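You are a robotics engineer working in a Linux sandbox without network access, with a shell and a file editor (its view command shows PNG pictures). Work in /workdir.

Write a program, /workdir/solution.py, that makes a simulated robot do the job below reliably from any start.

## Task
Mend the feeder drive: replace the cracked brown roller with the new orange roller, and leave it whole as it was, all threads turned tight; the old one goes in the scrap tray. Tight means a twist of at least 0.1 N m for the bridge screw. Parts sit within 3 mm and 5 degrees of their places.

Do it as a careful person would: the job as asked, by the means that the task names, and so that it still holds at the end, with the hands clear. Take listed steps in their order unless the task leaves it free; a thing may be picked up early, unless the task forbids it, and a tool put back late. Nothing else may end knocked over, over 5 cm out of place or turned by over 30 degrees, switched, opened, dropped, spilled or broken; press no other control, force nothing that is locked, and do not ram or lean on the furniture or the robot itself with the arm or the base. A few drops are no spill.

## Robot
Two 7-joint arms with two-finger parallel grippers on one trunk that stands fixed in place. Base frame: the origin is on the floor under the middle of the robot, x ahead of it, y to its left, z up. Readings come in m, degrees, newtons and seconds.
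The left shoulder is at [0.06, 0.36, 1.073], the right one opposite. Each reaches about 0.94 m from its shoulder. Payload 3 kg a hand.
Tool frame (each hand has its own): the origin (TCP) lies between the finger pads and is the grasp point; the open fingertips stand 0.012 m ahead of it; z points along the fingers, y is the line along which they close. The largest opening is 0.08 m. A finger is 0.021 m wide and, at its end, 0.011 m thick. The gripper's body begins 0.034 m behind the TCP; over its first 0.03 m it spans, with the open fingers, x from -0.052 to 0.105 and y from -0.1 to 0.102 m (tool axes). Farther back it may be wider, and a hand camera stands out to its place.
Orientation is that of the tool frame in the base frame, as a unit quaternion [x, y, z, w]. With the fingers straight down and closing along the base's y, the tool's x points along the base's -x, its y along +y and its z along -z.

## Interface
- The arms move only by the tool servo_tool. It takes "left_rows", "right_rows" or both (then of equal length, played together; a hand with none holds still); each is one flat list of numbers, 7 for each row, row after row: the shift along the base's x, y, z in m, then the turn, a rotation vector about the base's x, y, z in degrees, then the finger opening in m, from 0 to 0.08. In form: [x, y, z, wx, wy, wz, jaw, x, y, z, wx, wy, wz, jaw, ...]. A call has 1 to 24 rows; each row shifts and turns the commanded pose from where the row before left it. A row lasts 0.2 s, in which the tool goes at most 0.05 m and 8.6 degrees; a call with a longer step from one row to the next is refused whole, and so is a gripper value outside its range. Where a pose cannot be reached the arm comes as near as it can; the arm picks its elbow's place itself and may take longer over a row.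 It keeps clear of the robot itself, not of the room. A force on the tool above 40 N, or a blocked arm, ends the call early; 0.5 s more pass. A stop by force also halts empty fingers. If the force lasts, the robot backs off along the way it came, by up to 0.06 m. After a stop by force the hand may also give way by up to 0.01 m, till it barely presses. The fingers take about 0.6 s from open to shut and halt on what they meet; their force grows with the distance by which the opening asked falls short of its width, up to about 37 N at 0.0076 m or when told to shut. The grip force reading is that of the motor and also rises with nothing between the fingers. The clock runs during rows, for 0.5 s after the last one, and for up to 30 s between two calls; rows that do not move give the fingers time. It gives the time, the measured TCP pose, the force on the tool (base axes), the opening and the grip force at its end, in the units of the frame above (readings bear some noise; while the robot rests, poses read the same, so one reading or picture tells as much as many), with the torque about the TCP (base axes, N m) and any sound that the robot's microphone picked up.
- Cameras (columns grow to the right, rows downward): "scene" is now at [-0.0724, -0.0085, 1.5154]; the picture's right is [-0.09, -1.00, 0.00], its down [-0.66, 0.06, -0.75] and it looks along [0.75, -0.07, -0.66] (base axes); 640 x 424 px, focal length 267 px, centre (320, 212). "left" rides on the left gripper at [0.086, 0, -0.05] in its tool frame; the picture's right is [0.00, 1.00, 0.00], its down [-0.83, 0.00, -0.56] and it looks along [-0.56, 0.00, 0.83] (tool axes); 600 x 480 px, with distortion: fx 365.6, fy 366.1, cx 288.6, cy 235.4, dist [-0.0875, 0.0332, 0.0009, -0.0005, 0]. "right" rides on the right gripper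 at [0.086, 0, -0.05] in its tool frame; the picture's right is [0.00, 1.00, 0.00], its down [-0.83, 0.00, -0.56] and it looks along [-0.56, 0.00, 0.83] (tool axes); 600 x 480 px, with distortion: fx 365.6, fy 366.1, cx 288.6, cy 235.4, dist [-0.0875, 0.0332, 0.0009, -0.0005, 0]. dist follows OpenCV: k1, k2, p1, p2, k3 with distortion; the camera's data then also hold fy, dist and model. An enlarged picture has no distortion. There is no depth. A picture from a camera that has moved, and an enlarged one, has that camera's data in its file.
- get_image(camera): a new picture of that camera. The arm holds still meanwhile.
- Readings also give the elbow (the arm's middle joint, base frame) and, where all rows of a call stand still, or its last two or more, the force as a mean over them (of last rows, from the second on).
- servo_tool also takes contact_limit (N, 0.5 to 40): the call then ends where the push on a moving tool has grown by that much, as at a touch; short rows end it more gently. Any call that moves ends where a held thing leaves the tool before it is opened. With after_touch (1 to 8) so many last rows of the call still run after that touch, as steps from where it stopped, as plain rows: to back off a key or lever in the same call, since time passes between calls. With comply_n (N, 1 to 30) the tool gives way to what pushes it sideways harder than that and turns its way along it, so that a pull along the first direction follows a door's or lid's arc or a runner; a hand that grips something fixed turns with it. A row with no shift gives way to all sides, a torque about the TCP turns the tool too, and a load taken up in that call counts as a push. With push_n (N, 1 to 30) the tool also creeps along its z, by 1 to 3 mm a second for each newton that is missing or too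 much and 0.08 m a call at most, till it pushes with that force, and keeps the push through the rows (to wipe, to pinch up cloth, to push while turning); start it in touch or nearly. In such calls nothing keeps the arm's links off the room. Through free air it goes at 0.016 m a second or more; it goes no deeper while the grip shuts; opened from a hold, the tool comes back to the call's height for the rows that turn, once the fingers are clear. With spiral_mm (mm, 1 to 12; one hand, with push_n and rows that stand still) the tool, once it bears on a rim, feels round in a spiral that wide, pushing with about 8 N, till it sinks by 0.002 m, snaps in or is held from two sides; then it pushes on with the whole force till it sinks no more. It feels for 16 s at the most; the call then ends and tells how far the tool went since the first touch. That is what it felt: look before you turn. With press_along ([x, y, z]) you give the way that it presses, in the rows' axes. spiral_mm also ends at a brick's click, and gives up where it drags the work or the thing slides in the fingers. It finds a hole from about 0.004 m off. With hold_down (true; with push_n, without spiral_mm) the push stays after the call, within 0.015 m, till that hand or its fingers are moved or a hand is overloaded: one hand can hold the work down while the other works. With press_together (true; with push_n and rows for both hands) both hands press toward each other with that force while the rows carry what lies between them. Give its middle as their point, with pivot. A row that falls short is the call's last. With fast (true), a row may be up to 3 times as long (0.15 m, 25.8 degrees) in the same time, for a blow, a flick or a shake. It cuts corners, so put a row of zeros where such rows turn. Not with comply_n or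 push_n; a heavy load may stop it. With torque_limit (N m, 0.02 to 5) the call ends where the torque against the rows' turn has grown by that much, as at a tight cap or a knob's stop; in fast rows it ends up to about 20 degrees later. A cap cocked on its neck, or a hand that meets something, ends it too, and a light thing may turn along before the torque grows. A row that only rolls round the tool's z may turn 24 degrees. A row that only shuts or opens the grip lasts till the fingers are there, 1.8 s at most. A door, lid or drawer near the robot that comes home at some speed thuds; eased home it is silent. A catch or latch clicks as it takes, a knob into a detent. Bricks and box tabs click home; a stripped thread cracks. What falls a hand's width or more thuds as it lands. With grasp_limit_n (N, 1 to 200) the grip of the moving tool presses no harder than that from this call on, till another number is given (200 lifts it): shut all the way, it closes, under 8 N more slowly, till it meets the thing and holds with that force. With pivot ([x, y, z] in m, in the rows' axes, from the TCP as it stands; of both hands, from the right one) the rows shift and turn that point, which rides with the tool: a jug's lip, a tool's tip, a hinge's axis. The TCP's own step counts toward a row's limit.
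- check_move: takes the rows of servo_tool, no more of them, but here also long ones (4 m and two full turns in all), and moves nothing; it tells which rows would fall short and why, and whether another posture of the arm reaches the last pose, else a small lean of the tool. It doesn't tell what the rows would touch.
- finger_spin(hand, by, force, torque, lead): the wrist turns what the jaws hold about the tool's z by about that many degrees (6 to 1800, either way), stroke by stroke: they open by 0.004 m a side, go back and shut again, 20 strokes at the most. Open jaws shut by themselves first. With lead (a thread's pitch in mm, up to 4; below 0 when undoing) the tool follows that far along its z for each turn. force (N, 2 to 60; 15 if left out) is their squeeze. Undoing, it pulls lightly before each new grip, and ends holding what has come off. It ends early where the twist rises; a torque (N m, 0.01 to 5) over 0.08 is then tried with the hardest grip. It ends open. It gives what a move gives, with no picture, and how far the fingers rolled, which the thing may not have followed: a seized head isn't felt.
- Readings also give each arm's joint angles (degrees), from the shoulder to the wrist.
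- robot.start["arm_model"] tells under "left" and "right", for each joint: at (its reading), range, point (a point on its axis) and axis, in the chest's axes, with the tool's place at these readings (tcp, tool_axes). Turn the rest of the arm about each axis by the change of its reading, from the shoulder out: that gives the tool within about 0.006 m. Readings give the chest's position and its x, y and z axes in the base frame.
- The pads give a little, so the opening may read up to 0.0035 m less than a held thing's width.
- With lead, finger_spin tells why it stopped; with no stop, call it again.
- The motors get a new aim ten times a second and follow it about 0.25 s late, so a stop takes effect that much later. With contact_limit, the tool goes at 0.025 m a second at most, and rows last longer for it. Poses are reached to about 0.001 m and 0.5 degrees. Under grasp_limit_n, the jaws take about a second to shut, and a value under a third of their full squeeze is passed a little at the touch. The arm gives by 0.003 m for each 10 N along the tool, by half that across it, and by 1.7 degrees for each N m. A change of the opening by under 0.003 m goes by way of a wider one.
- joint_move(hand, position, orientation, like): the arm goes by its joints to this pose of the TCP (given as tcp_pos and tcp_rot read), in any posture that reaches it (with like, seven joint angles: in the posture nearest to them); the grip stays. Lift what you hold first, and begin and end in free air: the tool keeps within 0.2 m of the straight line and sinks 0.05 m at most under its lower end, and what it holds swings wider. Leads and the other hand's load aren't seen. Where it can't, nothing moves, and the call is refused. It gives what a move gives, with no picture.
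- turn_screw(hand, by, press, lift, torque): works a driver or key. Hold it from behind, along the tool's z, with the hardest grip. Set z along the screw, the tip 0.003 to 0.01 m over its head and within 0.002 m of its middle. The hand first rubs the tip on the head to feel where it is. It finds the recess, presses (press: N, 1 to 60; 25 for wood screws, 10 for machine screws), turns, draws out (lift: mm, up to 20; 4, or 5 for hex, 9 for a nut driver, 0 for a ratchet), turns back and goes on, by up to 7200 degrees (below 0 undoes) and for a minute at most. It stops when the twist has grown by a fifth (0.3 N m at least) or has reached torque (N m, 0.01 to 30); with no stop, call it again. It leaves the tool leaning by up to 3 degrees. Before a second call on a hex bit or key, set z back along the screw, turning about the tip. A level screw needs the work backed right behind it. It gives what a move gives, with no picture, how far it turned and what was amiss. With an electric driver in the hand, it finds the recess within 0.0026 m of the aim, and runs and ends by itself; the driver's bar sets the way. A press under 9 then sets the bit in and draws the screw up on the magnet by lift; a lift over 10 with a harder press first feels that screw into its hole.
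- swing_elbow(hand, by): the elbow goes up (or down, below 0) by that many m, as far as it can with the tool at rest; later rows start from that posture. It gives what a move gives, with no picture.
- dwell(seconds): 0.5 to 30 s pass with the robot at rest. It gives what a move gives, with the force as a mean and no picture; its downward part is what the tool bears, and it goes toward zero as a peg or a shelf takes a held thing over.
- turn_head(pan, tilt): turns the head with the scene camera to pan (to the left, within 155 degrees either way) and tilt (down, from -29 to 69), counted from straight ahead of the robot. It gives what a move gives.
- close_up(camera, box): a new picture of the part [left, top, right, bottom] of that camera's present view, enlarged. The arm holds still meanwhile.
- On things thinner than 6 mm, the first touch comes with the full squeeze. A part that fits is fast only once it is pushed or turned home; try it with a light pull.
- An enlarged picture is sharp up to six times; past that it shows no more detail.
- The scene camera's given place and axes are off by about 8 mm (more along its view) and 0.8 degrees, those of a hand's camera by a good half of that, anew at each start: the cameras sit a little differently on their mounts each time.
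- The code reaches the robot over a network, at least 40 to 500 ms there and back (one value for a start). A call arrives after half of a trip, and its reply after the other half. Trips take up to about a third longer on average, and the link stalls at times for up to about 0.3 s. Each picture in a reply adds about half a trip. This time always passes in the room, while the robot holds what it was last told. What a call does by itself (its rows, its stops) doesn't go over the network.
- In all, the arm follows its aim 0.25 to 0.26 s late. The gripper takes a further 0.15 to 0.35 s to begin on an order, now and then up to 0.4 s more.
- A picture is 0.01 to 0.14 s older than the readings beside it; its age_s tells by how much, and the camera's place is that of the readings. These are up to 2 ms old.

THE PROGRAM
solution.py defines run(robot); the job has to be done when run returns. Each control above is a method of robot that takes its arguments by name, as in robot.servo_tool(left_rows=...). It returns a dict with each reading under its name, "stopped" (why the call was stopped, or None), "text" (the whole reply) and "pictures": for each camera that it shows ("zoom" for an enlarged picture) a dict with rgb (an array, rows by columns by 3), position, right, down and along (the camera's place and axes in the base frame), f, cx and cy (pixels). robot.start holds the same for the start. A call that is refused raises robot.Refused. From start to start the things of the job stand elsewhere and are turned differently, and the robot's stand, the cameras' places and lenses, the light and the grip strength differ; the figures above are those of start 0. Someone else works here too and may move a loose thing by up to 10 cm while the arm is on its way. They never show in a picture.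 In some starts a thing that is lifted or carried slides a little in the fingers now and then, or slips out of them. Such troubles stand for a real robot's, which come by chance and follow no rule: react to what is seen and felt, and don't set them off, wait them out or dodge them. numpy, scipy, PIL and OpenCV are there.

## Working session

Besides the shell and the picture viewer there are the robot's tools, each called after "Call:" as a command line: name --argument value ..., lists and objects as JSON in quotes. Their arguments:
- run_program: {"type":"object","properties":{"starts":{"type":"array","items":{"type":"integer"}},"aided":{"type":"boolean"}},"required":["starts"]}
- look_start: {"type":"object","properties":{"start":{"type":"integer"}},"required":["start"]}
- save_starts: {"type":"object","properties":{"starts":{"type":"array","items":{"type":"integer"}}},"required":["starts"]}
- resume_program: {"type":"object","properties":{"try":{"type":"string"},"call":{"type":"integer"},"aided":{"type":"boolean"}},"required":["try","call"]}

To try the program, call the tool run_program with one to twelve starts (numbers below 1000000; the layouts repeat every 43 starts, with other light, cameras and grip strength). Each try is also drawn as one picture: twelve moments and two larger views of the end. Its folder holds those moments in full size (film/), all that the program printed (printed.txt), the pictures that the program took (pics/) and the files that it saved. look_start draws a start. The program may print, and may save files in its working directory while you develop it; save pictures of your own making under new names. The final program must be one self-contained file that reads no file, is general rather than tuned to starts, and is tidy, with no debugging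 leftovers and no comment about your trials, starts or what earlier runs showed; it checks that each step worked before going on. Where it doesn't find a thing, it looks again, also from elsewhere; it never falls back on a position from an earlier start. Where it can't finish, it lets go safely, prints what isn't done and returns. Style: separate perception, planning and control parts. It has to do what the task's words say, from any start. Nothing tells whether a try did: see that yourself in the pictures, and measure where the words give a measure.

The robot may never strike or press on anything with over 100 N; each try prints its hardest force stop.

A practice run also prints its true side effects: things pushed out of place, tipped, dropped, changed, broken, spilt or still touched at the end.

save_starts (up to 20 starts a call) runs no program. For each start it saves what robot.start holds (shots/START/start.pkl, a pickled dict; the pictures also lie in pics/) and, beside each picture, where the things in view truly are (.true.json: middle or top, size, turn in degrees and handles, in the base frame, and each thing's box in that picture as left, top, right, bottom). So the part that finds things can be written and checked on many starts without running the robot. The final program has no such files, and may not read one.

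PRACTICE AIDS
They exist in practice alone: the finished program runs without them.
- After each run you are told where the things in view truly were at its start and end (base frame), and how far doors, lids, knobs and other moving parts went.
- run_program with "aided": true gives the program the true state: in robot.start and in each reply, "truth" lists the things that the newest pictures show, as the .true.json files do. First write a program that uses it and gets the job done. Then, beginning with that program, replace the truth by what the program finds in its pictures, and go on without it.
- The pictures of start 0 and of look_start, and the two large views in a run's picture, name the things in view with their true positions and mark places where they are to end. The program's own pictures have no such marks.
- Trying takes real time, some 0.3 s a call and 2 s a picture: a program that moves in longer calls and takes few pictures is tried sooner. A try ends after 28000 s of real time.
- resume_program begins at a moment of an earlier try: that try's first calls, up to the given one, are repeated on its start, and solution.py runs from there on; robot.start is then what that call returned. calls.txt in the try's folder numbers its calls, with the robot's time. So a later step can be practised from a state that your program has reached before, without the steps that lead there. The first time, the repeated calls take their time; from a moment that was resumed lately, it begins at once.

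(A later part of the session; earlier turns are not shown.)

```bash
cd /workdir; cat src/3_perception.py src/4_planning.py
```

```text
# ======================================================================================================================
# Perception
# ======================================================================================================================

class View:
    """A picture with the model of the camera that took it."""

    def __init__(self, picture, frame=None):
        axes = Rotation.from_matrix(np.column_stack([picture[key] for key in ("right", "down", "along")]))
        self.frame = pose(picture["position"], axes.as_matrix()) if frame is None else frame
        self.image = picture["rgb"].astype(np.float32)
        self.size = np.array(self.image.shape[1::-1])
        self.focal = np.array([picture["f"], picture.get("fy", picture["f"])])
        self.centre = np.array([picture["cx"], picture["cy"]])
        self.distortion = np.array(picture.get("dist", np.zeros(5)), float)
        self.clear = np.ones(self.image.shape[:2], np.uint8)

    def mask_fingers(self, tool, gap):
        for side in (1, -1):
            pad = grid((-0.0105, 0.0105), (0, 0.011), (0.012, -0.008))
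            shank = np.vstack([grid((-0.0105, 0.0105), (0.004, 0.015), -0.004), grid((-0.012, 0.012), (0.006, 0.032), -0.045)])
            for body in (pad, shank):
                pixels = self.project(apply(tool, (body + (0, gap / 2, 0)) * (1, side, 1)))
                cv2.fillConvexPoly(self.clear, cv2.convexHull(pixels.astype(np.int32)), 0)

    def project(self, points):
        local = apply(inv(self.frame), points)
        x, y = np.moveaxis(local[..., :2] / np.maximum(local[..., 2:], 0.01), -1, 0)
        k1, k2, p1, p2, k3 = self.distortion
        r2 = np.minimum(x * x + y * y, 4)
        gain = 1 + r2 * (k1 + r2 * (k2 + r2 * k3))
        bent = [x * gain + 2 * p1 * x * y + p2 * (r2 + 2 * x * x), y * gain + 2 * p2 * x * y + p1 * (r2 + 2 * y * y)]
        return np.stack(bent, -1) * self.focal + self.centre

    def ray(self, pixel):
        bent = (np.asarray(pixel, float) - self.centre) / self.focal
        straight = cv2.undistortPoints(bent.reshape(1, 1, 2), np.eye(3), self.distortion).ravel()
        return self.frame[:3, :3] @ np.r_[straight, 1]

    def sees(self, points, border=8):
        pixels = self.project(points)
        inside = np.all((pixels > border) & (pixels < self.size - border), axis=-1)
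        column, row = np.clip(pixels, 0, self.size - 1).astype(int).T
        return inside & (self.clear[row, column] > 0)

    def sample(self, pixels, image=None):
        pixels = np.clip(pixels - 0.5, -9, 9999).astype(np.float32)
        return cv2.remap(self.image if image is None else image, pixels[..., 0], pixels[..., 1], cv2.INTER_CUBIC)

    @cached_property
    def features(self):
        """Maps of brightness, of edge strength and of each colour, free of the camera's colour cast."""
        smooth = cv2.GaussianBlur(self.image, (0, 0), 0.8)
        greys = smooth[np.ptp(smooth, axis=2) < 0.3 * smooth.max(axis=2)]
        tint = np.median(greys[greys.sum(axis=1) >= np.median(greys.sum(axis=1))], axis=0)
        red, green, blue = np.moveaxis(smooth / tint, 2, 0)
        total = red + green + blue + 0.1
        redness, yellowness, light = (red - green) / total, (green - blue) / total, np.log(total / 3.1)
        strength, hue = np.hypot(redness, yellowness), np.degrees(np.arctan2(yellowness, redness))
        maps = {"light": light, "redness": redness,
                "edge": np.minimum(np.hypot(*np.gradient(light)), 0.06) / 0.06,
                "red": (strength > 0.17) & (hue > -25) & (hue < 12),
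                "orange": (strength > 0.26) & (hue > 13) & (hue < 47),
                "yellow": (strength > 0.13) & (hue > 48) & (hue < 95),
                "brown": (strength > 0.08) & (strength < 0.28) & (hue > -10) & (hue < 40) & (light < -0.3)}
        return {name: values.astype(np.float32) * self.clear for name, values in maps.items()}


# ---- Coarse search. A clue says that a feature is higher at some points of a thing than at others, and by how much.

def line(start, end, count=9):
    return np.linspace(start, end, count)


def clues_for(thing):
    if thing is DRIVE:
        beside = line((-0.08, -0.031, PLATE_TOP), (0.085, -0.03, PLATE_TOP))
        rim = np.vstack([line((-0.1, -0.051, PLATE_TOP), (0.1, -0.051, PLATE_TOP), 3), beside,
                         line((0.1, -0.04, PLATE_TOP), (0.1, 0.04, PLATE_TOP), 5)])
        surround = np.vstack([line((-0.1, -0.075, 0), (0.1, -0.075, 0)), line((0.13, -0.04, 0), (0.13, 0.04, 0), 5)])
        white = line((-0.074, -0.044, PLATE_TOP), (-0.006, -0.044, PLATE_TOP))
        red = line((0.041, -0.043, PLATE_TOP), (0.079, -0.043, PLATE_TOP))
        return [("light", white, beside, 0.6), ("light", surround, rim, 0.6), ("redness", red, beside[5:], 0.17),
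                ("redness", red, line((0.041, -0.064, PLATE_TOP), (0.079, -0.064, PLATE_TOP)), 0.17)]
    if thing is TRAY:
        return [("red", grid(np.linspace(-0.058, 0.058, 7), np.linspace(-0.043, 0.043, 5), 0.02),
                 np.vstack([grid((-0.08, 0.08), np.linspace(-0.04, 0.04, 5), 0.02),
                            grid(np.linspace(-0.05, 0.05, 5), (-0.065, 0.065), 0.02)]), 0.9)]
    if thing is DRIVER:
        return [("yellow", circle(0.009, (0, 0, 0.195), 8), circle(0.035, (0, 0, 0.195), 8), 0.9),
                ("light", circle(0.035, (0, 0, 0.15), 8), circle(0.005, (0, 0, 0.15), 8), 0.8)]
    if thing is BRIDGE:
        along = np.r_[np.linspace(-0.08, -0.02, 10), np.linspace(0.02, 0.08, 10)]
        knob = grid((-0.003, 0.003), (-0.005, 0, 0.005), 0.018)
        return [("light", grid(along, 0, 0.004), knob, 0.4), ("light", grid((-0.01, 0, 0.01), (-0.04, 0.04), 0), knob, 0.4),
                ("edge", grid(along, (-0.012, 0.012), 0.003), grid(along, (-0.026, 0.026), 0), 0.9)]
    middle = (0, 0, 0.75 * thing.height)
    return [(thing.colour, circle(0.75 * thing.radius, middle, 12), circle(1.9 * thing.radius, middle, 12), 0.9)]


def search(view, clues, area, yaws=(0,), level=BENCH, step=0.003):
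    """The level pose within an area that meets the clues best, and how well: about 1 where the thing is."""
    margin = int(max(norm(points[:, :2], axis=1).max() for clue in clues for points in clue[1:3]) / step) + 1
    xs, ys = (np.arange(low - margin * step, high + margin * step, step) for low, high in area)
    distance = norm(view.frame[:3, 3] - (xs.mean(), ys.mean(), level))
    cell, layers = np.ones([int(step * view.focal[0] / distance / 2) * 2 + 1] * 2, np.uint8), {}

    def mean_at(feature, points, yaw):
        key = feature, points[0, 2]
        if key not in layers:
            pixels = view.project(grid(xs, ys, level + key[1])).reshape(len(xs), len(ys), 2)
            image = cv2.dilate(view.features[feature], cell) if feature == "edge" else view.features[feature]
            layers[key] = cv2.GaussianBlur(view.sample(pixels, cv2.blur(image, cell.shape)), (0, 0), 0.6)
        cells = np.rint(points @ turn("z", yaw).T / step).astype(int) + margin
        rows, columns = len(xs) - 2 * margin, len(ys) - 2 * margin
        return sum(layers[key][i:i + rows, j:j + columns] for i, j, _ in cells) / len(cells)

    best, found = -1, None
    for yaw in yaws:
        met = [np.clip((mean_at(feature, high, yaw) - mean_at(feature, low, yaw)) / full, 0, 1.5)
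               for feature, high, low, full in clues]
        score = cv2.GaussianBlur(np.prod(met, axis=0) ** (1 / len(met)), (0, 0), 0.6)
        if score.max() > best:
            i, j = np.unravel_index(score.argmax(), score.shape)
            best, found = score.max(), flat((xs[i + margin], ys[j + margin], level), yaw)
    return found, best


def around(frame, span):
    return [(value - span, value + span) for value in frame[:2, 3]]


def spot(view, thing, area=AREA, level=BENCH):
    """Where a thing stands, to a few millimetres of what the camera tells, or None."""
    yaws = {DRIVE: range(-180, 180, 4), TRAY: range(-180, 0, 10), BRIDGE: range(-180, 0, 3)}.get(thing, (0,))
    found, score = search(view, clues_for(thing), area, yaws, level, 0.002 if thing in (BRIDGE, SPACER) else 0.003)
    return found if score > 0.5 else None


# ---- Fine fit. An edge is a row: a point, the direction there, and the colour by which the inner side stands out.

TINTS = {"light": np.full(3, 1 / 3), "dark": np.full(3, -1 / 3), "any": np.zeros(3),
         "red": np.array([1, -0.5, -0.5]), "brown": np.array([1, -0.5, -0.5]),
         "orange": np.array([1, -0.2, -0.8]), "yellow": np.array([0.5, 0.5, -1])}


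def edge(start, end, tint, spacing=0.004):
    step = np.subtract(end, start)
    count = max(1, round(norm(step) / spacing))
    points = start + np.outer((np.arange(count) + 0.5) / count, step)
    return np.hstack([points, np.tile(np.r_[step / norm(step), TINTS[tint]], (count, 1))])


def loop(corners, tint, spacing=0.004):
    """The edges of a polygon that runs counter-clockwise."""
    return np.vstack([edge(start, end, tint, spacing) for start, end in zip(corners, np.roll(corners, -1, axis=0))])


def outline(view, frame, points, tint, spacing=0.003):
    """The silhouette of a convex body."""
    return loop(points[ConvexHull(view.project(apply(frame, points))).vertices[::-1]], tint, spacing)


def averted(view, frame, edges, margin=0):
    """For the edges of a top face: whether the wall below is turned away from the camera."""
    camera = apply(inv(frame), view.frame[:3, 3])
    return np.sum((camera - edges[:, :3]) * np.cross(edges[:, 3:6], (0, 0, 1)), axis=1) < margin


def drive_edges(view, frame, closed):
    plate = loop(rectangle((-0.11, 0.11), (-0.055, 0.055), 0.0145), "dark", 0.011)
    edges = [loop(rectangle((-0.08, 0), (-0.0494, -0.0382), PLATE_TOP), "light"),
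             loop(rectangle((0.035, 0.085), (-0.0498, -0.0358), PLATE_TOP), "red"), plate[averted(view, frame, plate)]]
    if closed:
        bridge = loop(rectangle((-0.082, 0.082), (-0.012, 0.012), BRIDGE_TOP), "light", 0.006)
        edges.append(bridge[averted(view, frame, bridge, 0.04)])
    else:
        edges += [loop(circle(0.0025, (u, 0, 0.047), 10), "dark") for u in SCREWS]
    return np.vstack(edges)


def knob_edges(view, frame):
    return outline(view, frame, grid((-0.0074, 0.0074), (-0.0105, 0.0105), (0.004, 0.019)), "dark", 0.001)


def part_edges(view, frame, part):
    if part is not BRIDGE:
        return np.vstack([outline(view, frame, cylinder(part.radius - 0.0002, 0.0003, part.height - 0.0003), part.colour),
                          loop(circle(part.core, (0, 0, part.height), 20), "any")])
    face = loop(rectangle((-0.082, 0.082), (-0.012, 0.012), 0.004), "any", 0.003)
    face[~averted(view, frame, face), 6:] = TINTS["light"]
    return np.vstack([face[np.abs(face[:, 0]) > 0.015], knob_edges(view, frame)])


def pad_edges(gap):
    """The outer edges of the two finger pads, in the tool's frame."""
    edges = []
    for side in (1, -1):
        sides = [((0.0086, 0.0027, 0.01084), (0.0086, 0.0077, 0.01084)), ((0.0086, 0.0094, 0.0095), (0.0087, 0.0094, -0.0035)),
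                 ((0.0073, 0.008, -0.0048), (-0.0067, 0.008, -0.0048)), ((-0.0081, 0.0067, -0.0048), (-0.0081, 0.0033, -0.0048))]
        for ends in sides:
            ends = (np.array(ends) + (0, gap / 2, 0)) * (1, side, 1)
            edges.append(edge(*ends[::-side], "dark", 0.0013))
    return np.vstack(edges)


def in_picture(view, frame, edges):
    """The edges' pixels and their outward normals."""
    pixels = view.project(apply(frame, edges[:, :3]))
    along = view.project(apply(frame, edges[:, :3] + 1e-4 * edges[:, 3:6])) - pixels
    return pixels, along[:, ::-1] * (-1, 1) / norm(along, axis=1, keepdims=True)


def contrast(steps, edges):
    return np.where(edges[:, 6:].any(axis=1), np.sum(steps * edges[:, 6:], axis=-1), np.abs(steps).mean(axis=-1))


def best_shift(view, frame, edges, freedom):
    """The shift, along the first two free axes and in units of their freedom, that meets the most edges."""
    pixels, normals = in_picture(view, frame, edges)
    axes = np.flatnonzero(freedom[:3] > 0.001)[:2]
    flows = np.array([in_picture(view, frame @ pose(np.eye(3)[axis] * freedom[axis]), edges)[0] - pixels for axis in axes])
    ranges = [np.linspace(-1, 1, 2 * int(min(30, norm(flow, axis=1).mean() / 1.5)) + 3) for flow in flows]
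    shifts = np.stack(np.meshgrid(*ranges), -1).reshape(-1, len(axes))
    inner, outer = (view.sample(pixels + np.tensordot(shifts, flows, 1) + normals * side) for side in (-1.5, 1.5))
    return shifts[np.clip(contrast(inner - outer, edges), -20, 20).sum(axis=1).argmax()] @ np.eye(6)[axes]


def trace(view, frame, edges, reach):
    """For each edge the strongest step within reach across it: its pixel, the normal, and whether there is one."""
    pixels, normals = in_picture(view, frame, edges)
    offsets = np.arange(-reach - 2, reach + 2.01, 0.5)
    across = pixels + normals * offsets[:, None, None]
    profile = sum(view.sample(across + normals[:, ::-1] * (side, -side)) for side in (-1, 0, 1)) / 3
    steps = contrast(-2 * gaussian_filter1d(profile, 1.2, axis=0, order=1), edges)
    peak = steps[4:-4].argmax(axis=0) + 4
    before, top, after = (steps[peak + side, np.arange(len(edges))] for side in (-1, 0, 1))
    offset = offsets[peak] + 0.5 * np.clip(0.5 * (before - after) / np.minimum(before - 2 * top + after, -1e-6), -1, 1)
    return pixels + normals * offset[:, None], normals, (top > 3) & (peak > 4) & (peak < len(offsets) - 5)


def fit(view, guess, edges, freedom):
    """Fits edges to a picture. Returns the pose and the share of the edges that lie on a step in the picture.

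    freedom is how far the guess may be off, along and about its own three axes.
    """
    edges = edges[view.sees(apply(guess, edges[:, :3]))]
    if len(edges) < 20:
        return guess, 0
    freedom = np.array(freedom)
    change = best_shift(view, guess, edges, freedom)
    for reach in (8, 5, 3, 2, 2):
        pixels, normals, found = trace(view, guess @ twist(change * freedom), edges, reach)
        scale = max(0.25, reach / 6 - 0.2)

        def distances(values):
            offsets = view.project(apply(guess @ twist(values * freedom), edges[:, :3])) - pixels
            return np.sum(offsets * normals, axis=1)[found]

        def misfit(values):
            apart = distances(values) / scale
            return np.r_[np.sign(apart) * np.sqrt(np.log1p(apart ** 2)), values]

        change = least_squares(misfit, change, method="lm").x
    return guess @ twist(change * freedom), np.sum(np.abs(distances(change)) < 0.8) / len(edges)


def best_fit(view, guesses, edges, freedom, least):
    """The best fit from several guesses, or None if too small a share of its edges is met."""
    best = None
    for guess in guesses:
        found, share = fit(view, guess, edges, freedom)
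        if share > least:
            best, least = found, share
        if share > 0.75:
            break
    return best


def fit_drive(view, guess, closed, tilt=0.1):
    guesses = [guess @ flat((0, 0, 0), yaw) for yaw in (0, 1.5, -1.5, 3, -3)]
    return best_fit(view, guesses, drive_edges(view, guess, closed), (0.012, 0.012, 0.01, tilt, tilt, 2.5), 0.45)


def fit_lying(view, part, guess, least=0.42):
    """The pose of a part that lies level at the height of the guess, or None."""
    guesses = [guess @ flat((0, 0, 0), yaw) for yaw in ((0, 1.5, -1.5, 3, -3) if part is BRIDGE else (0,))]
    freedom = (0.008, 0.008, 0.0003, 1e-3, 1e-3, 3 if part is BRIDGE else 1e-3)
    return best_fit(view, guesses, part_edges(view, guess, part), freedom, least)


def fit_held(view, part, tool, held):
    """A held part's pose in the tool's frame, or None. Of the bridge only the knob shows well, and so only its height."""
    freedom = (1e-5, 3e-4, 0.008, 1e-3, 1e-3, 1e-3) if part is BRIDGE else (0.008, 1e-5, 0.008, 1e-3, 5, 1e-3)
    for _ in range(2):
        edges = knob_edges(view, tool @ held) if part is BRIDGE else part_edges(view, tool @ held, part)
        edges[:, :3], edges[:, 3:6] = apply(held, edges[:, :3]), edges[:, 3:6] @ held[:3, :3].T
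        found, share = fit(view, tool, edges, freedom)
        held = inv(tool) @ found @ held
    return held if share > 0.3 else None


def fit_cap(view, guess):
    """Where the standing screwdriver's yellow cap is, or None."""
    cap = np.vstack([cylinder(0.0148, 0.183, 0.203), circle(0.011, (0, 0, DRIVER_TOP))])
    found, share = fit(view, guess, outline(view, guess, cap, "yellow"), (0.006, 0.006, 1e-5, 1e-3, 1e-3, 1e-3))
    return found if share > 0.2 else None


def tip_pixel(view, guess):
    """The pixel of the held screwdriver's dark tip, which shows over bare bench at the top of its shaft, or None."""
    millimetre = 0.001 * view.focal[0] / apply(inv(view.frame), guess)[2]
    light = view.features["light"]
    blurred, apart = cv2.blur(light, (int(3 * millimetre),) * 2), int(6 * millimetre)
    beside = np.min([np.roll(blurred, shift, axis) for shift, axis in ((apart, 1), (-apart, 1), (apart, 0))], axis=0)
    darker = (beside - blurred)[apart:-apart, apart:-apart]
    row, column = np.unravel_index(darker.argmax(), darker.shape)
    tip = light[row:row + 2 * apart, column:column + 2 * apart] < blurred[row + apart, column + apart] + darker.max() / 2
    top = np.argmax(tip.sum(axis=1) > 2.5 * millimetre)
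    columns = np.nonzero(tip[top + int(1.5 * millimetre):top + int(4 * millimetre)])[1]
    if darker.max() < 0.3 or not columns.size:
        return None
    return np.array([column + columns.mean() + 0.5, row + top - 0.2 * millimetre])


def fit_pads(view, tool, gap):
    """The tool's pose as the camera sees it, or None."""
    guesses = [pose(view.frame[:3, 2] * depth) @ tool for depth in (0, 0.004, -0.004, 0.008, -0.008, 0.012, -0.012)]
    return best_fit(view, guesses, pad_edges(gap), (0.012, 0.012, 0.005, 1e-3, 1e-3, 0.6), 0.7)


def find_drive(view, guess, closed, tilt=0.1):
    found = fit_drive(view, guess, closed, tilt)
    if found is None:
        guess = spot(view, DRIVE, around(guess, 0.13))
        found = None if guess is None else fit_drive(view, guess, closed, tilt)
    return found


def find_lying(view, part, guess):
    """A part that lies level near a guess, on the bench or at the height of the drive's plate, or None."""
    found = fit_lying(view, part, guess)
    for level in (BENCH, BENCH + PLATE_TOP):
        if found is None:
            found = spot(view, part, around(guess, 0.12), level)
            found = None if found is None else fit_lying(view, part, found)
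    return found


def holds_roller(view, tray):
    """Whether a roller's bright bush shows in the tray."""
    top = (0, 0, 0.004 + OLD_ROLLER.height)
    return search(view, [("light", circle(0.0065, top, 8), circle(0.014, top, 12), 0.6)], around(tray, 0.035))[1] > 0.45


def is_seated(view, part, drive):
    seat = drive @ part.seat
    found = fit_lying(view, part, seat, 0.25)
    return found is not None and norm(found[:3, 3] - seat[:3, 3]) < 0.002


# ---- The rest of the bench

CELL, NO_BENCH, LOW, TALL = 0.005, 0.001, 0.025, 0.27
CELLS = np.stack(np.meshgrid(*(np.arange(low, high, CELL) for low, high in AREA), [BENCH], indexing="ij"), -1)[:, :, 0]


def silhouettes(view, places):
    mask = np.zeros_like(view.clear)
    for thing, frame in places.items():
        body = apply(frame, np.vstack([thing.top, thing.top * (1, 1, 0)]))
        cv2.fillConvexPoly(mask, cv2.convexHull(view.project(body).astype(np.int32)), 1)
    return mask


def clutter(view, places):
    """For each cell the height of whatever stands there, apart from the things at these places."""
    known = cv2.dilate(silhouettes(view, places), np.ones((13, 13), np.uint8))
    smooth = cv2.morphologyEx(np.uint8(view.features["edge"] < 0.5), cv2.MORPH_OPEN, np.ones((3, 3), np.uint8))
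    labels = cv2.connectedComponents(smooth, connectivity=4)[1]
    beside = cv2.dilate(known, np.ones((15, 15), np.uint8)) > known
    bench = labels == np.bincount(labels[beside & (labels > 0)]).argmax()
    bench &= np.abs(view.features["light"] - np.median(view.features["light"][bench])) < 0.35
    bench = cv2.morphologyEx(bench | known, cv2.MORPH_CLOSE, np.ones((5, 5), np.uint8))
    bare = view.sample(view.project(CELLS), bench.astype(np.float32)) > 0.5
    standing = np.uint8(np.maximum.accumulate(bare, axis=0) & ~bare)
    standing = cv2.morphologyEx(standing, cv2.MORPH_OPEN, np.ones((3, 3), np.uint8))
    tall = cv2.morphologyEx(standing, cv2.MORPH_OPEN, cv2.getStructuringElement(cv2.MORPH_ELLIPSE, (17, 17)))
    return np.select([tall > 0, standing > 0, ~bare], [TALL, LOW, NO_BENCH], 0)


# ======================================================================================================================
# Planning
# ======================================================================================================================

DOWN = np.diag([-1.0, 1, -1])
SHOULDERS = {"left": np.array([0.06, 0.36]), "right": np.array([0.06, -0.36])}
HANDEDNESS = {"left": -1, "right": 1}
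REACH = 0.76  # from the shoulder, for an upright hand with some bend left in the arm
WRIST = 0.21  # from the grasp point back to the wrist


def upright(position, yaw):
    return pose(position, turn("z", yaw) @ DOWN)


def hand_yaw(side, tool):
    """The hand's turn about the vertical, counted through the range that its wrist can roll."""
    return wrap(heading(tool[:2, 1]) - 90, heading(tool[:2, 3] - SHOULDERS[side]) + 45 * HANDEDNESS[side])


def grasp_of(part):
    """The tool's pose in the frame of a part that it holds."""
    return upright((0, 0, part.grip), 90)


def overreach(side, points):
    return norm(np.asarray(points)[..., :2] - SHOULDERS[side], axis=-1) - REACH


def leaned(side, tool):
    """The pose, tipped about the fingers' closing line as far as it takes to bring the wrist within reach."""
    for angle in sorted(range(-24, 25, 3), key=abs):
        tipped = tool @ pose(rotation=turn("y", angle))
        if overreach(side, apply(tipped, (0, 0, -WRIST))) < 0.023:
            return tipped
    return None


def glide(side, start, end, step):
    """Poses from one to another, each within a row's travel of the one before."""
    yaws = np.array([hand_yaw(side, tool) for tool in (start, end)])
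    leans = np.array([Rotation.from_matrix(turn("z", -yaw) @ tool[:3, :3] @ DOWN).as_rotvec(degrees=True)
                      for yaw, tool in zip(yaws, (start, end))])
    count = int(max(norm(end[:3, 3] - start[:3, 3]) / step, (np.ptp(yaws) + norm(leans[1] - leans[0])) / 8.2)) + 1
    return [flat(weights @ [start[:3, 3], end[:3, 3]], weights @ yaws) @ twist(np.r_[0, 0, 0, weights @ leans]) @ pose(rotation=DOWN)
            for weights in np.linspace((1, 0), (0, 1), count + 1)[1:]]


def at_height(tool, z):
    return raised(tool, z - tool[2, 3])


def axis_upright(tip, point, yaw):
    """The tool's pose that stands a held screwdriver upright with its tip on a point."""
    rotation = turn("z", yaw) @ DOWN @ align(tip, (0, 0, 1))
    return pose(point - rotation @ tip, rotation)


# A shape is a list of discs (x, y, z, radius) that cover a body from below.

def hand_shape(jaw):
    fingers = [(0, side * (jaw / 2 + out), z, radius) for side in (1, -1)
               for out, z, radius in ((0.005, 0.012, 0.012), (0.015, -0.012, 0.015))]
    return fingers + [(x, y, -0.034, radius) for x, y, radius in
                      ((0, 0, 0.052), (0, 0.065, 0.042), (0, -0.065, 0.042), (0.075, 0, 0.035))]


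def footprint(thing, frame=np.eye(4)):
    length, width = thing.top[:, :2].max(axis=0)
    radius = min(width, 0.02)
    spots = grid(*(np.linspace(radius - half, half - radius, int(2 * (half - radius) / radius + 0.99) + 1)
                   for half in (length, width)), 0)
    return [(*point, radius) for point in apply(frame, spots)]


def cells_of(points):
    cells = np.rint((points[:, :2] - CELLS[0, 0, :2]) / CELL).astype(int)
    return tuple(np.clip(cells, 0, np.array(CELLS.shape[:2]) - 1).T)


class Layout:
    """Where the things stand, and the room that this leaves."""

    def __init__(self):
        self.places = {}
        self.clutter = np.zeros(CELLS.shape[:2])

    def room(self, shape, frames, without=()):
        """For each pose of a shape, the least sideways gap to anything that stands as high."""
        heights, frames, gaps, distances = self.clutter.copy(), np.array(frames), [], {}
        for thing, frame in self.places.items():
            if thing not in without:
                points = apply(frame, thing.top)
                np.maximum.at(heights, cells_of(points), points[:, 2] - frame[2, 3])
        for *centre, radius in shape:
            points = frames[:, :3, :3] @ centre + frames[:, :3, 3]
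            level = max(0, round(points[:, 2].min() - BENCH - 0.006, 3))
            if level not in distances:
                free = heights <= level
                distances[level] = np.ones(free.shape) if free.all() else distance_transform_edt(free, sampling=CELL)
            gaps.append(distances[level][cells_of(points)] - radius)
        return np.min(gaps, axis=0)

    def route(self, side, shape, start, end):
        """The corners of a way to a pose: up, across just high enough to clear everything, and down."""
        for z in min(max(start[2, 3], end[2, 3]), BENCH + 0.2) + np.arange(0, 0.3, 0.015):
            corners = [at_height(tool, max(z, tool[2, 3])) for tool in (start, end)]
            if self.room(shape, corners[:1] + glide(side, *corners, 0.01)).min() > 0.012:
                break
        return corners + [end]

    def roomiest(self, side, tools, jaw, without=()):
        """Of hand poses in order of liking, the first with room to spare or else the roomiest, leaned to be in reach."""
        tools = [tool for tool in (leaned(side, tool) for tool in tools) if tool is not None]
        if not tools:
            return None
        room = np.array([self.room(hand_shape(jaw), [tool], without)[0] for tool in tools])
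        return tools[np.argmax(np.minimum(room, 0.02) - 2e-4 * np.array([tilt_of(tool) for tool in tools]))]

    def grasp(self, side, thing, height, jaw):
        """A hand pose at some height over a thing: along the bridge, or turned any way over another thing."""
        place = self.places[thing]
        yaws = yaw_of(place) + np.array([90, 270]) if thing is BRIDGE else np.arange(0, 360, 15)
        yaws = wrap(yaws * HANDEDNESS[side], 70)
        yaws = sorted(yaws[(yaws > -70) & (yaws < 200)], key=lambda yaw: abs(yaw - 10))
        tools = [upright(apply(place, (0, 0, height)), yaw * HANDEDNESS[side]) for yaw in yaws]
        return self.roomiest(side, tools, jaw, [thing])

    def free_spot(self, shape, height, near, yaws, shared=False):
        """An upright pose of the right hand, close to a point, with room for its shape; if shared, in the left's reach too."""
        points = CELLS[::3, ::3].reshape(-1, 3)
        points = points[(overreach("right", points) < 0) & ((overreach("left", points) < 0.05) | (not shared))]
        tools = np.array([upright((0, 0, height), yaw) for yaw in yaws]).repeat(len(points), axis=0)
        tools[:, :3, 3] += np.tile(points, (len(yaws), 1))
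        room = self.room(shape, tools)
        inland = distance_transform_edt(self.clutter != NO_BENCH, sampling=CELL)[cells_of(tools[:, :3, 3])]
        best = np.argmax(8 * np.minimum(room, 0.035) + 3 * np.minimum(inland, 0.08) - norm(tools[:, :2, 3] - near[:2], axis=1))
        return tools[best] if room[best] > 0.005 else None

    def work_place(self):
        """The nearest place for the drive where the right hand can reach both screws and spin round them."""
        shifts = grid(*[np.arange(-0.14, 0.141, 0.01)] * 2, 0)
        drives = np.array([pose(shift) @ self.places[DRIVE] for shift in shifts])
        screws = drives[:, None, :3, :] @ np.array([(u, 0, 0, 1) for u in SCREWS])[:, :, None]
        spare = -overreach("right", screws[..., 0]).max(axis=1) + 0.015
        spin = self.room([(u, 0, BRIDGE_TOP + 0.046, 0.11) for u in SCREWS], drives, [DRIVE]) + 0.002
        ways = [[pose(shift * share) @ self.places[DRIVE] for shift in shifts] for share in np.linspace(0, 1, 8)]
        slide = np.array([self.room(footprint(DRIVE), way, [DRIVE]) for way in ways])
        slide = 0.015 + np.minimum(slide - np.minimum(slide[0], 0.015), 0).min(axis=0)
        return drives[np.argmax(20 * np.minimum(np.min([spare, spin, slide], axis=0), 0.015) - norm(shifts, axis=1))]
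```

```bash
cd /workdir; cat src/5_control.py
```

```text
# ======================================================================================================================
# Control
# ======================================================================================================================

class Setback(Exception):
    """A step didn't work out. It may be tried again after a fresh look."""


def need(value, lack):
    if value is None:
        raise Setback(lack)
    return value


class Hand:
    """One arm with its gripper and its camera."""

    def __init__(self, robot, side, layout):
        self.robot, self.side, self.layout = robot, side, layout
        self.reply = robot.start
        self.aim = self.measured
        self.jaw = min(0.08, self.gap)
        self.load, self.held = None, None  # the thing in the fingers, and its pose in the tool's frame
        self.mount = inv(self.aim) @ View(robot.start["pictures"][side]).frame
        self.register(robot.start["pictures"][side])

    # ---- Readings

    def reading(self, name):
        return np.array(self.reply[f"{self.side}_{name}"], float)

    @property
    def measured(self):
        return pose(self.reading("tcp_pos"), Rotation.from_quat(self.reading("tcp_rot")).as_matrix())

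    @property
    def gap(self):
        return float(self.reading("finger_gap"))

    @property
    def height(self):
        return self.aim[2, 3] - BENCH

    @property
    def yaw(self):
        return hand_yaw(self.side, self.aim)

    @property
    def roll_to_middle(self):
        """The turn about the vertical that brings the right wrist to the middle of its range."""
        return self.reading("joint angles")[6] - np.mean(self.robot.start["arm_model"][self.side]["range"][6])

    # ---- The camera

    def register(self, picture):
        """Sets the camera's place on the hand by where the finger pads show in a picture."""
        pads = fit_pads(View(picture, self.mount), np.eye(4), self.gap)
        if pads is not None:
            self.mount = inv(pads) @ self.mount

    def picture(self):
        self.aim = pose((self.aim[:3, 3] + self.measured[:3, 3]) / 2, self.measured[:3, :3])
        return self.robot.get_image(camera=self.side)["pictures"][self.side]

    def view_of(self, picture):
        view = View(picture, self.aim @ self.mount)
        view.mask_fingers(self.aim, self.gap)
        return view

    def look(self):
        return self.view_of(self.picture())

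    def look_closely(self, point):
        middle = View(self.robot.start["pictures"][self.side], self.aim @ self.mount).project(point)
        box = np.r_[middle - (100, 80), middle + (100, 80)]
        return View(self.robot.close_up(camera=self.side, box=box.tolist())["pictures"]["zoom"], self.aim @ self.mount)

    # ---- Motion

    def play(self, rows, **options):
        """Plays rows; tells whether they ran to their end."""
        for first in range(0, len(rows), 24):
            batch = np.array(rows[first:first + 24])
            self.reply = self.robot.servo_tool(**{f"{self.side}_rows": batch.ravel().tolist()}, **options)
            for row in batch:
                self.aim = pose(self.aim[:3, 3] + row[:3], twist(row[:6])[:3, :3] @ self.aim[:3, :3])
            yielded = options.keys() & {"comply_n", "push_n"} or "out of reach" in self.reply["text"]
            if yielded or self.reply["stopped"]:
                self.aim = self.measured
            self.check_load()
            if self.reply["stopped"]:
                return False
        return True

    def row(self, shift=(0, 0, 0), rotation=(0, 0, 0)):
        return np.r_[shift, rotation, self.jaw]

    def rows_between(self, start, end, step):
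        poses = [start] + glide(self.side, start, end, step)
        return [self.row(after[:3, 3] - before[:3, 3],
                         Rotation.from_matrix(after[:3, :3] @ before[:3, :3].T).as_rotvec(degrees=True))
                for before, after in zip(poses, poses[1:])]

    def rows_to_roll(self, angle, rise=0, step=24):
        count = int(abs(angle) / step) + 1
        return [self.row((0, 0, rise / count), (0, 0, angle / count))] * count

    def arrive(self, rows, target):
        if not self.play(rows):
            raise Setback(f"the {self.side} hand was stopped on its way")
        if 0.002 < norm(self.aim[:3, 3] - target[:3, 3]) < 0.03:
            self.play(self.rows_between(self.aim, target, 0.01) + [self.row()])
        if norm(self.measured[:3, 3] - target[:3, 3]) > 0.01:
            raise Setback(f"the {self.side} hand can't get where it should")

    def move(self, target, step=0.02, rest=1):
        self.arrive(self.rows_between(self.aim, target, step) + [self.row()] * rest, target)

    def travel(self, target, jaw=None):
        """Goes to a pose in free air, over whatever is in the way."""
        jaw = self.jaw if jaw is None else jaw
        shape = hand_shape(max(jaw, self.gap))
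        if self.load is not None:
            shape += [(*self.held[:3, 3], 0.01)] if self.load is DRIVER else footprint(self.load, self.held)
        up, across, down = self.layout.route(self.side, shape, self.aim, target)
        rows = self.rows_between(self.aim, up, 0.03) + [self.row()]
        self.jaw = jaw
        rows += self.rows_between(up, across, 0.03) + [self.row()] + self.rows_between(across, down, 0.025)
        self.arrive(rows + [self.row()] * 2, target)

    def feel(self, target, force, step=0.004, **options):
        """Goes gently toward a pose; tells whether it met something on the way."""
        return not self.play(self.rows_between(self.aim, target, step), contact_limit=force, **options)

    def roll(self, angle, rise=0):
        self.arrive(self.rows_to_roll(angle, rise), raised(self.aim, rise))

    def park(self):
        self.travel(upright((0.45, -0.45 * HANDEDNESS[self.side], 1.08), 0))

    # ---- The fingers

    def grip(self, jaw):
        self.jaw = jaw
        self.play([self.row()] * 2)

    def pinch(self, thing, width):
        self.grip(0)
        if abs(self.gap - width) > 0.003:
            raise Setback(f"the fingers missed the {thing}")

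    def release(self, jaw):
        self.load = None
        self.grip(jaw)

    def check_load(self):
        if self.load is not None and self.gap < 0.004:
            lost, self.load = self.load, None
            self.layout.places[lost] = flat((*self.aim[:2, 3], BENCH))
            raise Setback(f"the {lost.name} slipped out of the fingers")
```

```bash
cd /workdir; cat src/6_job.py
```

```text
# ======================================================================================================================
# The job
# ======================================================================================================================

class Job:
    """The steps. Each starts from what is known to be done, so that it can be tried again after a setback."""

    def __init__(self, robot):
        self.robot = robot
        self.layout = Layout()
        self.places = self.layout.places
        self.left, self.right = (Hand(robot, side, self.layout) for side in ("left", "right"))
        self.head_error = np.zeros(3)
        self.head_view = None
        self.home = None  # where the drive stood before it was pulled near
        self.stack = [OLD_ROLLER, SPACER, BRIDGE]  # what is on the drive's pin
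        self.threaded = set(SCREWS)
        self.tight = set()
        self.scrapped = False
        self.holster = None  # the hand's pose when it took the screwdriver
        self.hole = None

    def steps(self):
        return [("look over the bench", self.look_over_bench),
                ("bring the drive within reach", self.pull_drive_near),
                ("undo the screws and take off the bridge", self.open_drive),
                ("take off the spacer", lambda: self.take_off(SPACER)),
                ("take off the cracked roller", lambda: self.take_off(OLD_ROLLER)),
                ("put the cracked roller in the scrap tray", self.scrap_old_roller),
                ("put on the new roller", lambda: self.put_on(NEW_ROLLER)),
                ("put on the spacer", lambda: self.put_on(SPACER)),
                ("put on the bridge", lambda: self.put_on(BRIDGE)),
                ("run in the screws", self.run_in_screws),
                ("tighten the screws", self.tighten_screws),
                ("put the screwdriver back", self.return_driver),
                ("put the drive back in its place", lambda: self.slide_drive(self.home))]

    def run(self):
        undone = []
        for name, step in self.steps():
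            if undone or not self.attempt(name, step):
                undone.append(name)
        self.leave()
        print("Not done: " + "; ".join(undone) if undone else "The feeder drive is mended.")

    def attempt(self, name, step):
        for setbacks in range(5):
            try:
                if setbacks:
                    self.recover()
                step()
                return True
            except (Setback, self.robot.Refused) as setback:
                print(f"Trying to {name}: {setback}")
        return False

    def recover(self):
        for hand in (self.left, self.right):
            self.withdraw(hand)
        if self.head_view is not None:
            self.survey([thing for thing in self.places if thing is not HOLDER])

    def withdraw(self, hand):
        """Takes a hand up and away from the work, and lays down a part that it holds."""
        hand.aim = hand.measured
        if hand.load is None:
            hand.grip(max(hand.jaw, AROUND_HEAD) if hand.jaw else min(0.08, max(hand.gap + 0.01, AROUND_HEAD)))
        if hand.height < 0.3:
            hand.move(raised(hand.aim, 0.09 if hand.load is DRIVER else 0.05), 0.01)
        if isinstance(hand.load, Part):
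            self.lay_down(hand)

    def leave(self):
        for action in (lambda: self.withdraw(self.left), lambda: self.withdraw(self.right), self.return_driver,
                       self.left.park, self.right.park):
            try:
                action()
            except (Setback, self.robot.Refused) as setback:
                print(f"While leaving: {setback}")

    # ---- Finding things

    @property
    def drive(self):
        return self.places[DRIVE]

    def overviews(self):
        """Views of the bench: from the head, then from the hands held high."""
        self.left.park()
        self.right.park()
        if self.head_view is None:
            self.robot.turn_head(pan=-4, tilt=44)
            self.head_view = View(self.robot.get_image(camera="scene")["pictures"]["scene"])
        corners = self.head_view.project(grid((0.55, 1.05), (-0.55, 0.42), BENCH))
        box = np.clip([corners.min(axis=0) - 10, corners.max(axis=0) + 10], 0, self.head_view.size)
        view = View(self.robot.close_up(camera="scene", box=box.ravel().tolist())["pictures"]["zoom"])
        view.frame[:3, 3] -= self.head_error
        yield view
        for hand, y in ((self.right, -0.35), (self.right, -0.05), (self.left, 0.25)):
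            hand.travel(upright((0.55, y, 1.12), 0))
            view = hand.look()
            hand.park()
            yield view

    def survey(self, things):
        missing = list(things)
        for count, view in enumerate(self.overviews()):
            for thing in list(missing):
                found = spot(view, thing)
                if found is not None:
                    self.places[thing] = found
                    missing.remove(thing)
            if count == 0 and self.places:
                self.layout.clutter = clutter(view, self.places)
            if not missing:
                return
        raise Setback("can't see the " + " or the ".join(thing.name for thing in missing))

    def look_over_bench(self):
        self.survey([DRIVE, TRAY, DRIVER, NEW_ROLLER])
        seen = self.drive
        self.calibrate()
        error = (seen - self.drive)[:3, 3] * (1, 1, 0)
        if norm(error) < 0.045:
            self.head_error += error
        self.survey([TRAY, DRIVER, NEW_ROLLER])

    def calibrate(self):
        """Sets the right camera's tilt on the hand by the drive, which stands level, and its place by the pads."""
        hand, ups = self.right, []
        hand.travel(self.drive @ upright((0, -0.05, 0.25), 90), 0.06)
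        self.places[DRIVE] = need(spot(hand.look(), DRIVE, around(self.drive, 0.13)), "the drive isn't where it was")
        for yaw in (75, 105):
            tools = [self.drive @ upright((0, -0.042, z), yaw) for z in (0.145, 0.17, 0.2)]
            hand.travel(need(self.layout.roomiest("right", tools, hand.jaw), "the drive is out of reach"))
            picture = hand.picture()
            view = hand.view_of(picture)
            in_camera = inv(view.frame) @ need(find_drive(view, self.drive, True, 1.2), "the drive isn't where it was")
            ups.append((in_camera[:3, 2], hand.aim[2, :3]))
            up_in_camera, up_in_tool = np.mean(ups, axis=0)
            hand.mount[:3, :3] = align(hand.mount[:3, :3] @ up_in_camera, up_in_tool) @ hand.mount[:3, :3]
            hand.register(picture)
            self.places[DRIVE] = levelled(hand.aim @ hand.mount @ in_camera)

    def sight_drive(self, tool, jaw=None):
        """Takes the right hand to a pose given in the drive's frame, and from there measures where the drive is."""
        for _ in range(3):
            before = self.drive
            self.right.travel(need(leaned("right", before @ tool), "the drive is out of reach"), jaw)
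            view = self.right.look()
            self.places[DRIVE] = levelled(need(find_drive(view, before, BRIDGE in self.stack), "lost sight of the drive"))
            if norm((self.drive - before)[:3, 3]) < 0.01 and abs(yaw_of(inv(before) @ self.drive)) < 4:
                return view
        raise Setback("the drive doesn't stay put")

    # ---- Sliding the drive by the bridge's knob

    def pull_drive_near(self):
        self.home = self.drive if self.home is None else self.home
        self.slide_drive(self.layout.work_place())

    def slide_drive(self, goal):
        hand, knob = self.right, BRIDGE.seat @ grasp_of(BRIDGE)
        for _ in range(3):
            if norm((goal - self.drive)[:2, 3]) < 0.008:
                return
            self.sight_drive(raised(knob, 0.05), BRIDGE.jaw)
            shift = pose((goal - self.drive)[:3, 3] * (1, 1, 0))
            ends = [need(leaned("right", tool), "the drive is out of reach")
                    for tool in (self.drive @ knob, shift @ self.drive @ knob)]
            tool = pose(ends[0][:3, 3], max(ends, key=tilt_of)[:3, :3])
            hand.move(raised(tool, 0.025))
            if hand.feel(tool, 5):
                raise Setback("something is in the way of the knob")
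            hand.pinch("knob", BRIDGE.width)
            hand.move(raised(hand.aim, 0.003), rest=0)
            hand.feel(shift @ hand.aim, 20)
            hand.move(raised(hand.aim, -0.003), rest=0)
            self.places[DRIVE] = pose(hand.aim[:3, 3] - tool[:3, 3]) @ self.drive
            hand.grip(BRIDGE.jaw)
            self.sight_drive(raised(knob, 0.05))
        raise Setback("the drive won't slide")

    # ---- Turning the screws with the fingers

    def straddle_screw(self, u, roll):
        """Puts the open fingers round a screw's head, just over the bridge, the wrist rolled so far from its middle."""
        hand = self.right
        self.sight_drive(upright((0, 0, 0.115), 90), AROUND_HEAD)
        hand.move(upright(apply(self.drive, (u, 0, 0.085)), hand.yaw))
        hand.roll(hand.roll_to_middle + roll)
        hand.move(raised(hand.aim, -0.01), rest=0)
        touched = hand.feel(raised(hand.aim, -0.017), 3, 0.0015)
        if not touched or hand.aim[2, 3] - self.drive[2, 3] > BRIDGE_TOP + 0.016:
            raise Setback("the fingers don't get round the screw")
        hand.move(raised(hand.aim, 0.0004), rest=0)

    def screw_holds(self):
        """Pulls lightly at the screw in the fingers."""
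        hand = self.right
        hand.play([hand.row()] * 3)
        resting = hand.reading("wrist_force")[2]
        hand.move(raised(hand.aim, 0.002), rest=4)
        pull = resting - hand.reading("wrist_force")[2]
        hand.move(raised(hand.aim, -0.002), rest=0)
        return pull > 2.5

    def leave_screw(self):
        hand = self.right
        hand.move(raised(hand.aim, 0.03), rest=0)
        hand.roll(hand_yaw("right", self.drive @ upright((0, 0, 0), 90)) - hand.yaw)

    def undo_screw(self, u):
        hand, lead = self.right, PITCH * STROKE / 360
        self.straddle_screw(u, -STROKE / 2)
        for strokes in range(1, 11):
            hand.pinch("screw", HEAD_WIDTH)
            hand.roll(STROKE, lead)
            if strokes >= 6 and not self.screw_holds():
                self.threaded.discard(u)
            hand.grip(AROUND_HEAD)
            if u not in self.threaded:
                return self.leave_screw()
            hand.roll(-STROKE, -lead)
        raise Setback("a screw doesn't come out")

    def run_in_screw(self, u):
        hand, lead = self.right, PITCH * STROKE / 360
        self.straddle_screw(u, STROKE / 2)
        start, yaw = raised(hand.aim, lead / 2), hand.yaw
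        for strokes in range(1, 9):
            hand.roll(yaw - hand.yaw, start[2, 3] - hand.aim[2, 3])
            hand.pinch("screw", HEAD_WIDTH)
            free = hand.play(hand.rows_to_roll(-STROKE, -lead), torque_limit=0.13)
            if u not in self.threaded and (strokes >= 3 or not free) and self.screw_holds():
                self.threaded.add(u)
            hand.grip(AROUND_HEAD)
            if u in self.threaded and not free:
                break
        self.leave_screw()
        if u not in self.threaded:
            raise Setback("a screw doesn't take its thread")

    def run_in_screws(self):
        for u in SCREWS:
            if u not in self.threaded:
                self.run_in_screw(u)

    # ---- Moving the parts

    def open_drive(self):
        for u in SCREWS:
            if u in self.threaded:
                self.undo_screw(u)
        self.take_off(BRIDGE)

    def take_off(self, part):
        hand, grasp = self.right, part.seat @ grasp_of(part)
        if part in self.stack:
            self.sight_drive(at_height(grasp, 0.115 if part is BRIDGE else 0.09), part.jaw)
            hand.move(raised(self.drive @ grasp, 0.03), rest=0)
            if hand.feel(self.drive @ grasp, 6):
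                raise Setback(f"something is in the way of the {part.name}")
            hand.pinch(part.name, part.width)
            if hand.feel(raised(hand.aim, 0.004), 7):
                self.threaded |= set(SCREWS) if part is BRIDGE else set()
                raise Setback(f"the {part.name} doesn't lift")
            hand.load, hand.held = part, inv(grasp_of(part))
            self.stack.remove(part)
            hand.feel(at_height(hand.aim, BENCH + PIN_TOP + part.grip + 0.014), 10)
            self.lay_down(hand)

    def lay_down(self, hand):
        """Lays the held part on a free spot; the cracked roller where the left hand can take it over."""
        part, grasp = hand.load, grasp_of(hand.load)
        shared = part is OLD_ROLLER
        near = self.drive[:3, 3] - (0, 0 if shared else 0.2, 0)
        shape = hand_shape(part.jaw + 0.01) + footprint(part, inv(grasp))
        spot_tool = need(self.layout.free_spot(shape, part.grip, near, (0, 30, -30, 60, 90), shared), "no room on the bench")
        place = spot_tool @ inv(grasp)
        tool = place @ inv(hand.held)
        hand.travel(raised(tool, 0.025))
        hand.feel(raised(tool, -0.004), 5, 0.003)
        hand.release(part.jaw)
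        self.places[part] = place
        hand.move(raised(hand.aim, 0.04), rest=0)

    def pick_up(self, hand, part):
        jaw = part.jaw + 0.01
        for _ in range(3):
            before = self.places[part]
            tool = need(self.layout.grasp(hand.side, part, part.grip, jaw), f"the {part.name} is out of reach")
            hand.travel(raised(tool, 0.05), jaw)
            place = self.places[part] = need(find_lying(hand.look(), part, before), f"the {part.name} isn't where it was")
            turned = wrap(yaw_of(place) - yaw_of(before), period=180) if part is BRIDGE else 0
            if norm((place - before)[:3, 3]) < 0.012 and abs(turned) < 8:
                break
        else:
            raise Setback(f"the {part.name} doesn't stay put")
        tool = pose(apply(place, (0, 0, part.grip)), turn("z", turned) @ tool[:3, :3])
        hand.move(raised(tool, 0.025), rest=0)
        if hand.feel(tool, 6):
            raise Setback(f"something is in the way of the {part.name}")
        hand.pinch(part.name, part.width)
        hand.load, hand.held = part, inv(hand.aim) @ flat(self.places.pop(part)[:3, 3], hand.yaw - 90)
        hand.move(raised(hand.aim, 0.02), 0.01, rest=0)

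    def put_on(self, part):
        hand = self.right
        if part in self.stack:
            return
        self.pick_up(hand, part)
        if tilt_of(hand.held) > 4:
            self.lay_down(hand)
            self.pick_up(hand, part)
        over_pin = PIN_TOP - part.seat[2, 3]
        view = self.sight_drive(raised(part.seat, over_pin + 0.022 if part is BRIDGE else over_pin + 0.012) @ inv(hand.held))
        hand.held = need(fit_held(view, part, hand.aim, hand.held), f"the {part.name} has shifted in the fingers")
        if tilt_of(hand.held) > 8:
            raise Setback(f"the {part.name} has tipped in the fingers")
        seated = self.drive @ part.seat @ inv(hand.held)
        hand.move(raised(seated, over_pin + 0.004), 0.01)
        hand.feel(raised(seated, -0.004), 10, 0.003, comply_n=3)
        if hand.aim[2, 3] - seated[2, 3] > 0.003:
            hand.play([hand.row()] * 2, push_n=10, spiral_mm=4)
        if hand.aim[2, 3] - seated[2, 3] > 0.003:
            raise Setback(f"the {part.name} doesn't go on its pin")
        hand.release(part.jaw)
        self.stack.append(part)
        hand.move(raised(hand.aim, 0.04), 0.01, rest=0)

    def scrap_old_roller(self):
        hand = self.left
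        self.right.park()
        self.pick_up(hand, OLD_ROLLER)
        for height in (0.12, 0.05):
            tool = need(self.layout.grasp("left", TRAY, height, OLD_ROLLER.jaw), "the tray is out of reach")
            hand.travel(tool)
            if height > 0.1:
                self.places[TRAY] = need(spot(hand.look(), TRAY, around(self.places[TRAY], 0.13)), "the tray isn't where it was")
        hand.feel(at_height(tool, BENCH + OLD_ROLLER.grip), 4)
        hand.release(OLD_ROLLER.jaw)
        hand.travel(raised(tool, 0.05))
        scrapped = holds_roller(hand.look(), self.places[TRAY])
        hand.park()
        if not scrapped:
            self.places[OLD_ROLLER] = self.places[TRAY]
            raise Setback("the cracked roller isn't in the tray")

    # ---- The screwdriver

    def take_driver(self):
        hand = self.right
        for _ in range(2):
            tool = need(self.layout.grasp("right", DRIVER, DRIVER_GRIP, 0.06), "the screwdriver is out of reach")
            hand.travel(raised(tool, 0.06), 0.06)
            view = hand.look()
            guess = need(spot(view, DRIVER, around(self.places[DRIVER], 0.04)), "the screwdriver isn't where it was")
            before, self.places[DRIVER] = self.places[DRIVER], need(fit_cap(view, guess), "can't make out the screwdriver")
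            if norm((self.places[DRIVER] - before)[:3, 3]) < 0.01:
                break
        tool[:3, 3] = apply(self.places[DRIVER], (0, 0, DRIVER_GRIP))
        hand.move(raised(tool, 0.045), rest=0)
        if hand.feel(tool, 6):
            raise Setback("something is in the way of the screwdriver")
        hand.pinch(DRIVER.name, 0.0295)
        self.holster = hand.aim
        self.places[HOLDER] = self.places.pop(DRIVER)
        hand.load, hand.held = DRIVER, pose((0, 0, DRIVER_GRIP - 0.003))
        hand.feel(raised(hand.aim, 0.09), 15, comply_n=3)

    def measure_tip(self):
        """Finds the tip in the tool's frame: its direction from the camera, its depth by a touch on the bare bench."""
        hand = self.right
        length = hand.held[2, 3]
        bare = [(x, 0, length, 0.012) for x in (0, -0.02, -0.04)] + hand_shape(0.03)
        tool = need(self.layout.free_spot(bare, length, hand.aim[:3, 3], (0,)), "no room on the bench")
        hand.travel(raised(tool, 0.015))
        guess = apply(hand.aim, hand.held[:3, 3])
        view = hand.look_closely(guess)
        ray = hand.aim[:3, :3].T @ view.ray(need(tip_pixel(view, guess), "can't see the screwdriver's tip"))
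        if not hand.feel(raised(tool, -0.008), 3, 0.002):
            raise Setback("the screwdriver's tip doesn't reach the bench")
        camera = hand.mount[:3, 3]
        hand.held = pose(camera + ray * (hand.height - camera[2]) / ray[2])
        if self.hole is None:
            self.hole = apply(self.holster, hand.held[:3, 3] * (DRIVER_GRIP - HOLDER_TOP) / hand.height)
        hand.move(raised(hand.aim, 0.02), rest=0)
        return hand.held[:3, 3]

    def tighten_screws(self):
        for u in SCREWS:
            for _ in range(5):
                if u not in self.tight:
                    self.tighten(u)
            if u not in self.tight:
                raise Setback("a screw doesn't get tight")

    def tighten(self, u):
        """One stroke: the tip drops into the recess as it turns, and goes on in small steps till the twist is there."""
        hand, pressing = self.right, {"push_n": 10, "hold_down": True}
        if hand.load is not DRIVER:
            self.take_driver()
        tip = self.measure_tip()
        self.sight_drive(axis_upright(tip, (u, 0, 0.075), 110))
        hand.move(axis_upright(tip, apply(self.drive, (u, 0, HEAD_TOP + 0.008)), 130))
        hand.move(raised(hand.aim, -0.005), rest=2)
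        hand.play([hand.row()] * 6, **pressing)
        hand.play(hand.rows_to_roll(-110, step=8), torque_limit=0.2, **pressing)
        for _ in range(10):
            hand.play(hand.rows_to_roll(-6) + [hand.row()] * 3, **pressing)
            if hand.reading("moment")[2] > TWIST:
                self.tight.add(u)
                break
        hand.play(hand.rows_to_roll(3) + [hand.row()] * 2, **pressing)
        if hand.feel(raised(hand.aim, 0.015), 16, 0.005):
            raise Setback("the screwdriver sticks in the screw")

    def return_driver(self):
        hand = self.right
        if hand.load is not DRIVER:
            return
        tip, yaw = self.measure_tip(), hand_yaw("right", self.holster)
        hand.travel(axis_upright(tip, self.hole + (0, 0, 0.02), yaw))
        bottom = axis_upright(tip, (*self.hole[:2], BENCH - 0.002), yaw)
        hand.feel(bottom, 8, comply_n=2)
        if hand.aim[2, 3] - bottom[2, 3] > 0.04:
            hand.play([hand.row()] * 2, push_n=8, spiral_mm=8)
        if hand.aim[2, 3] - bottom[2, 3] > 0.015:
            raise Setback("the screwdriver doesn't go into its holder")
        hand.release(0.06)
        self.places[DRIVER] = self.places.pop(HOLDER)
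        hand.move(raised(hand.aim, 0.06), rest=0)


def run(robot):
    Job(robot).run()
```

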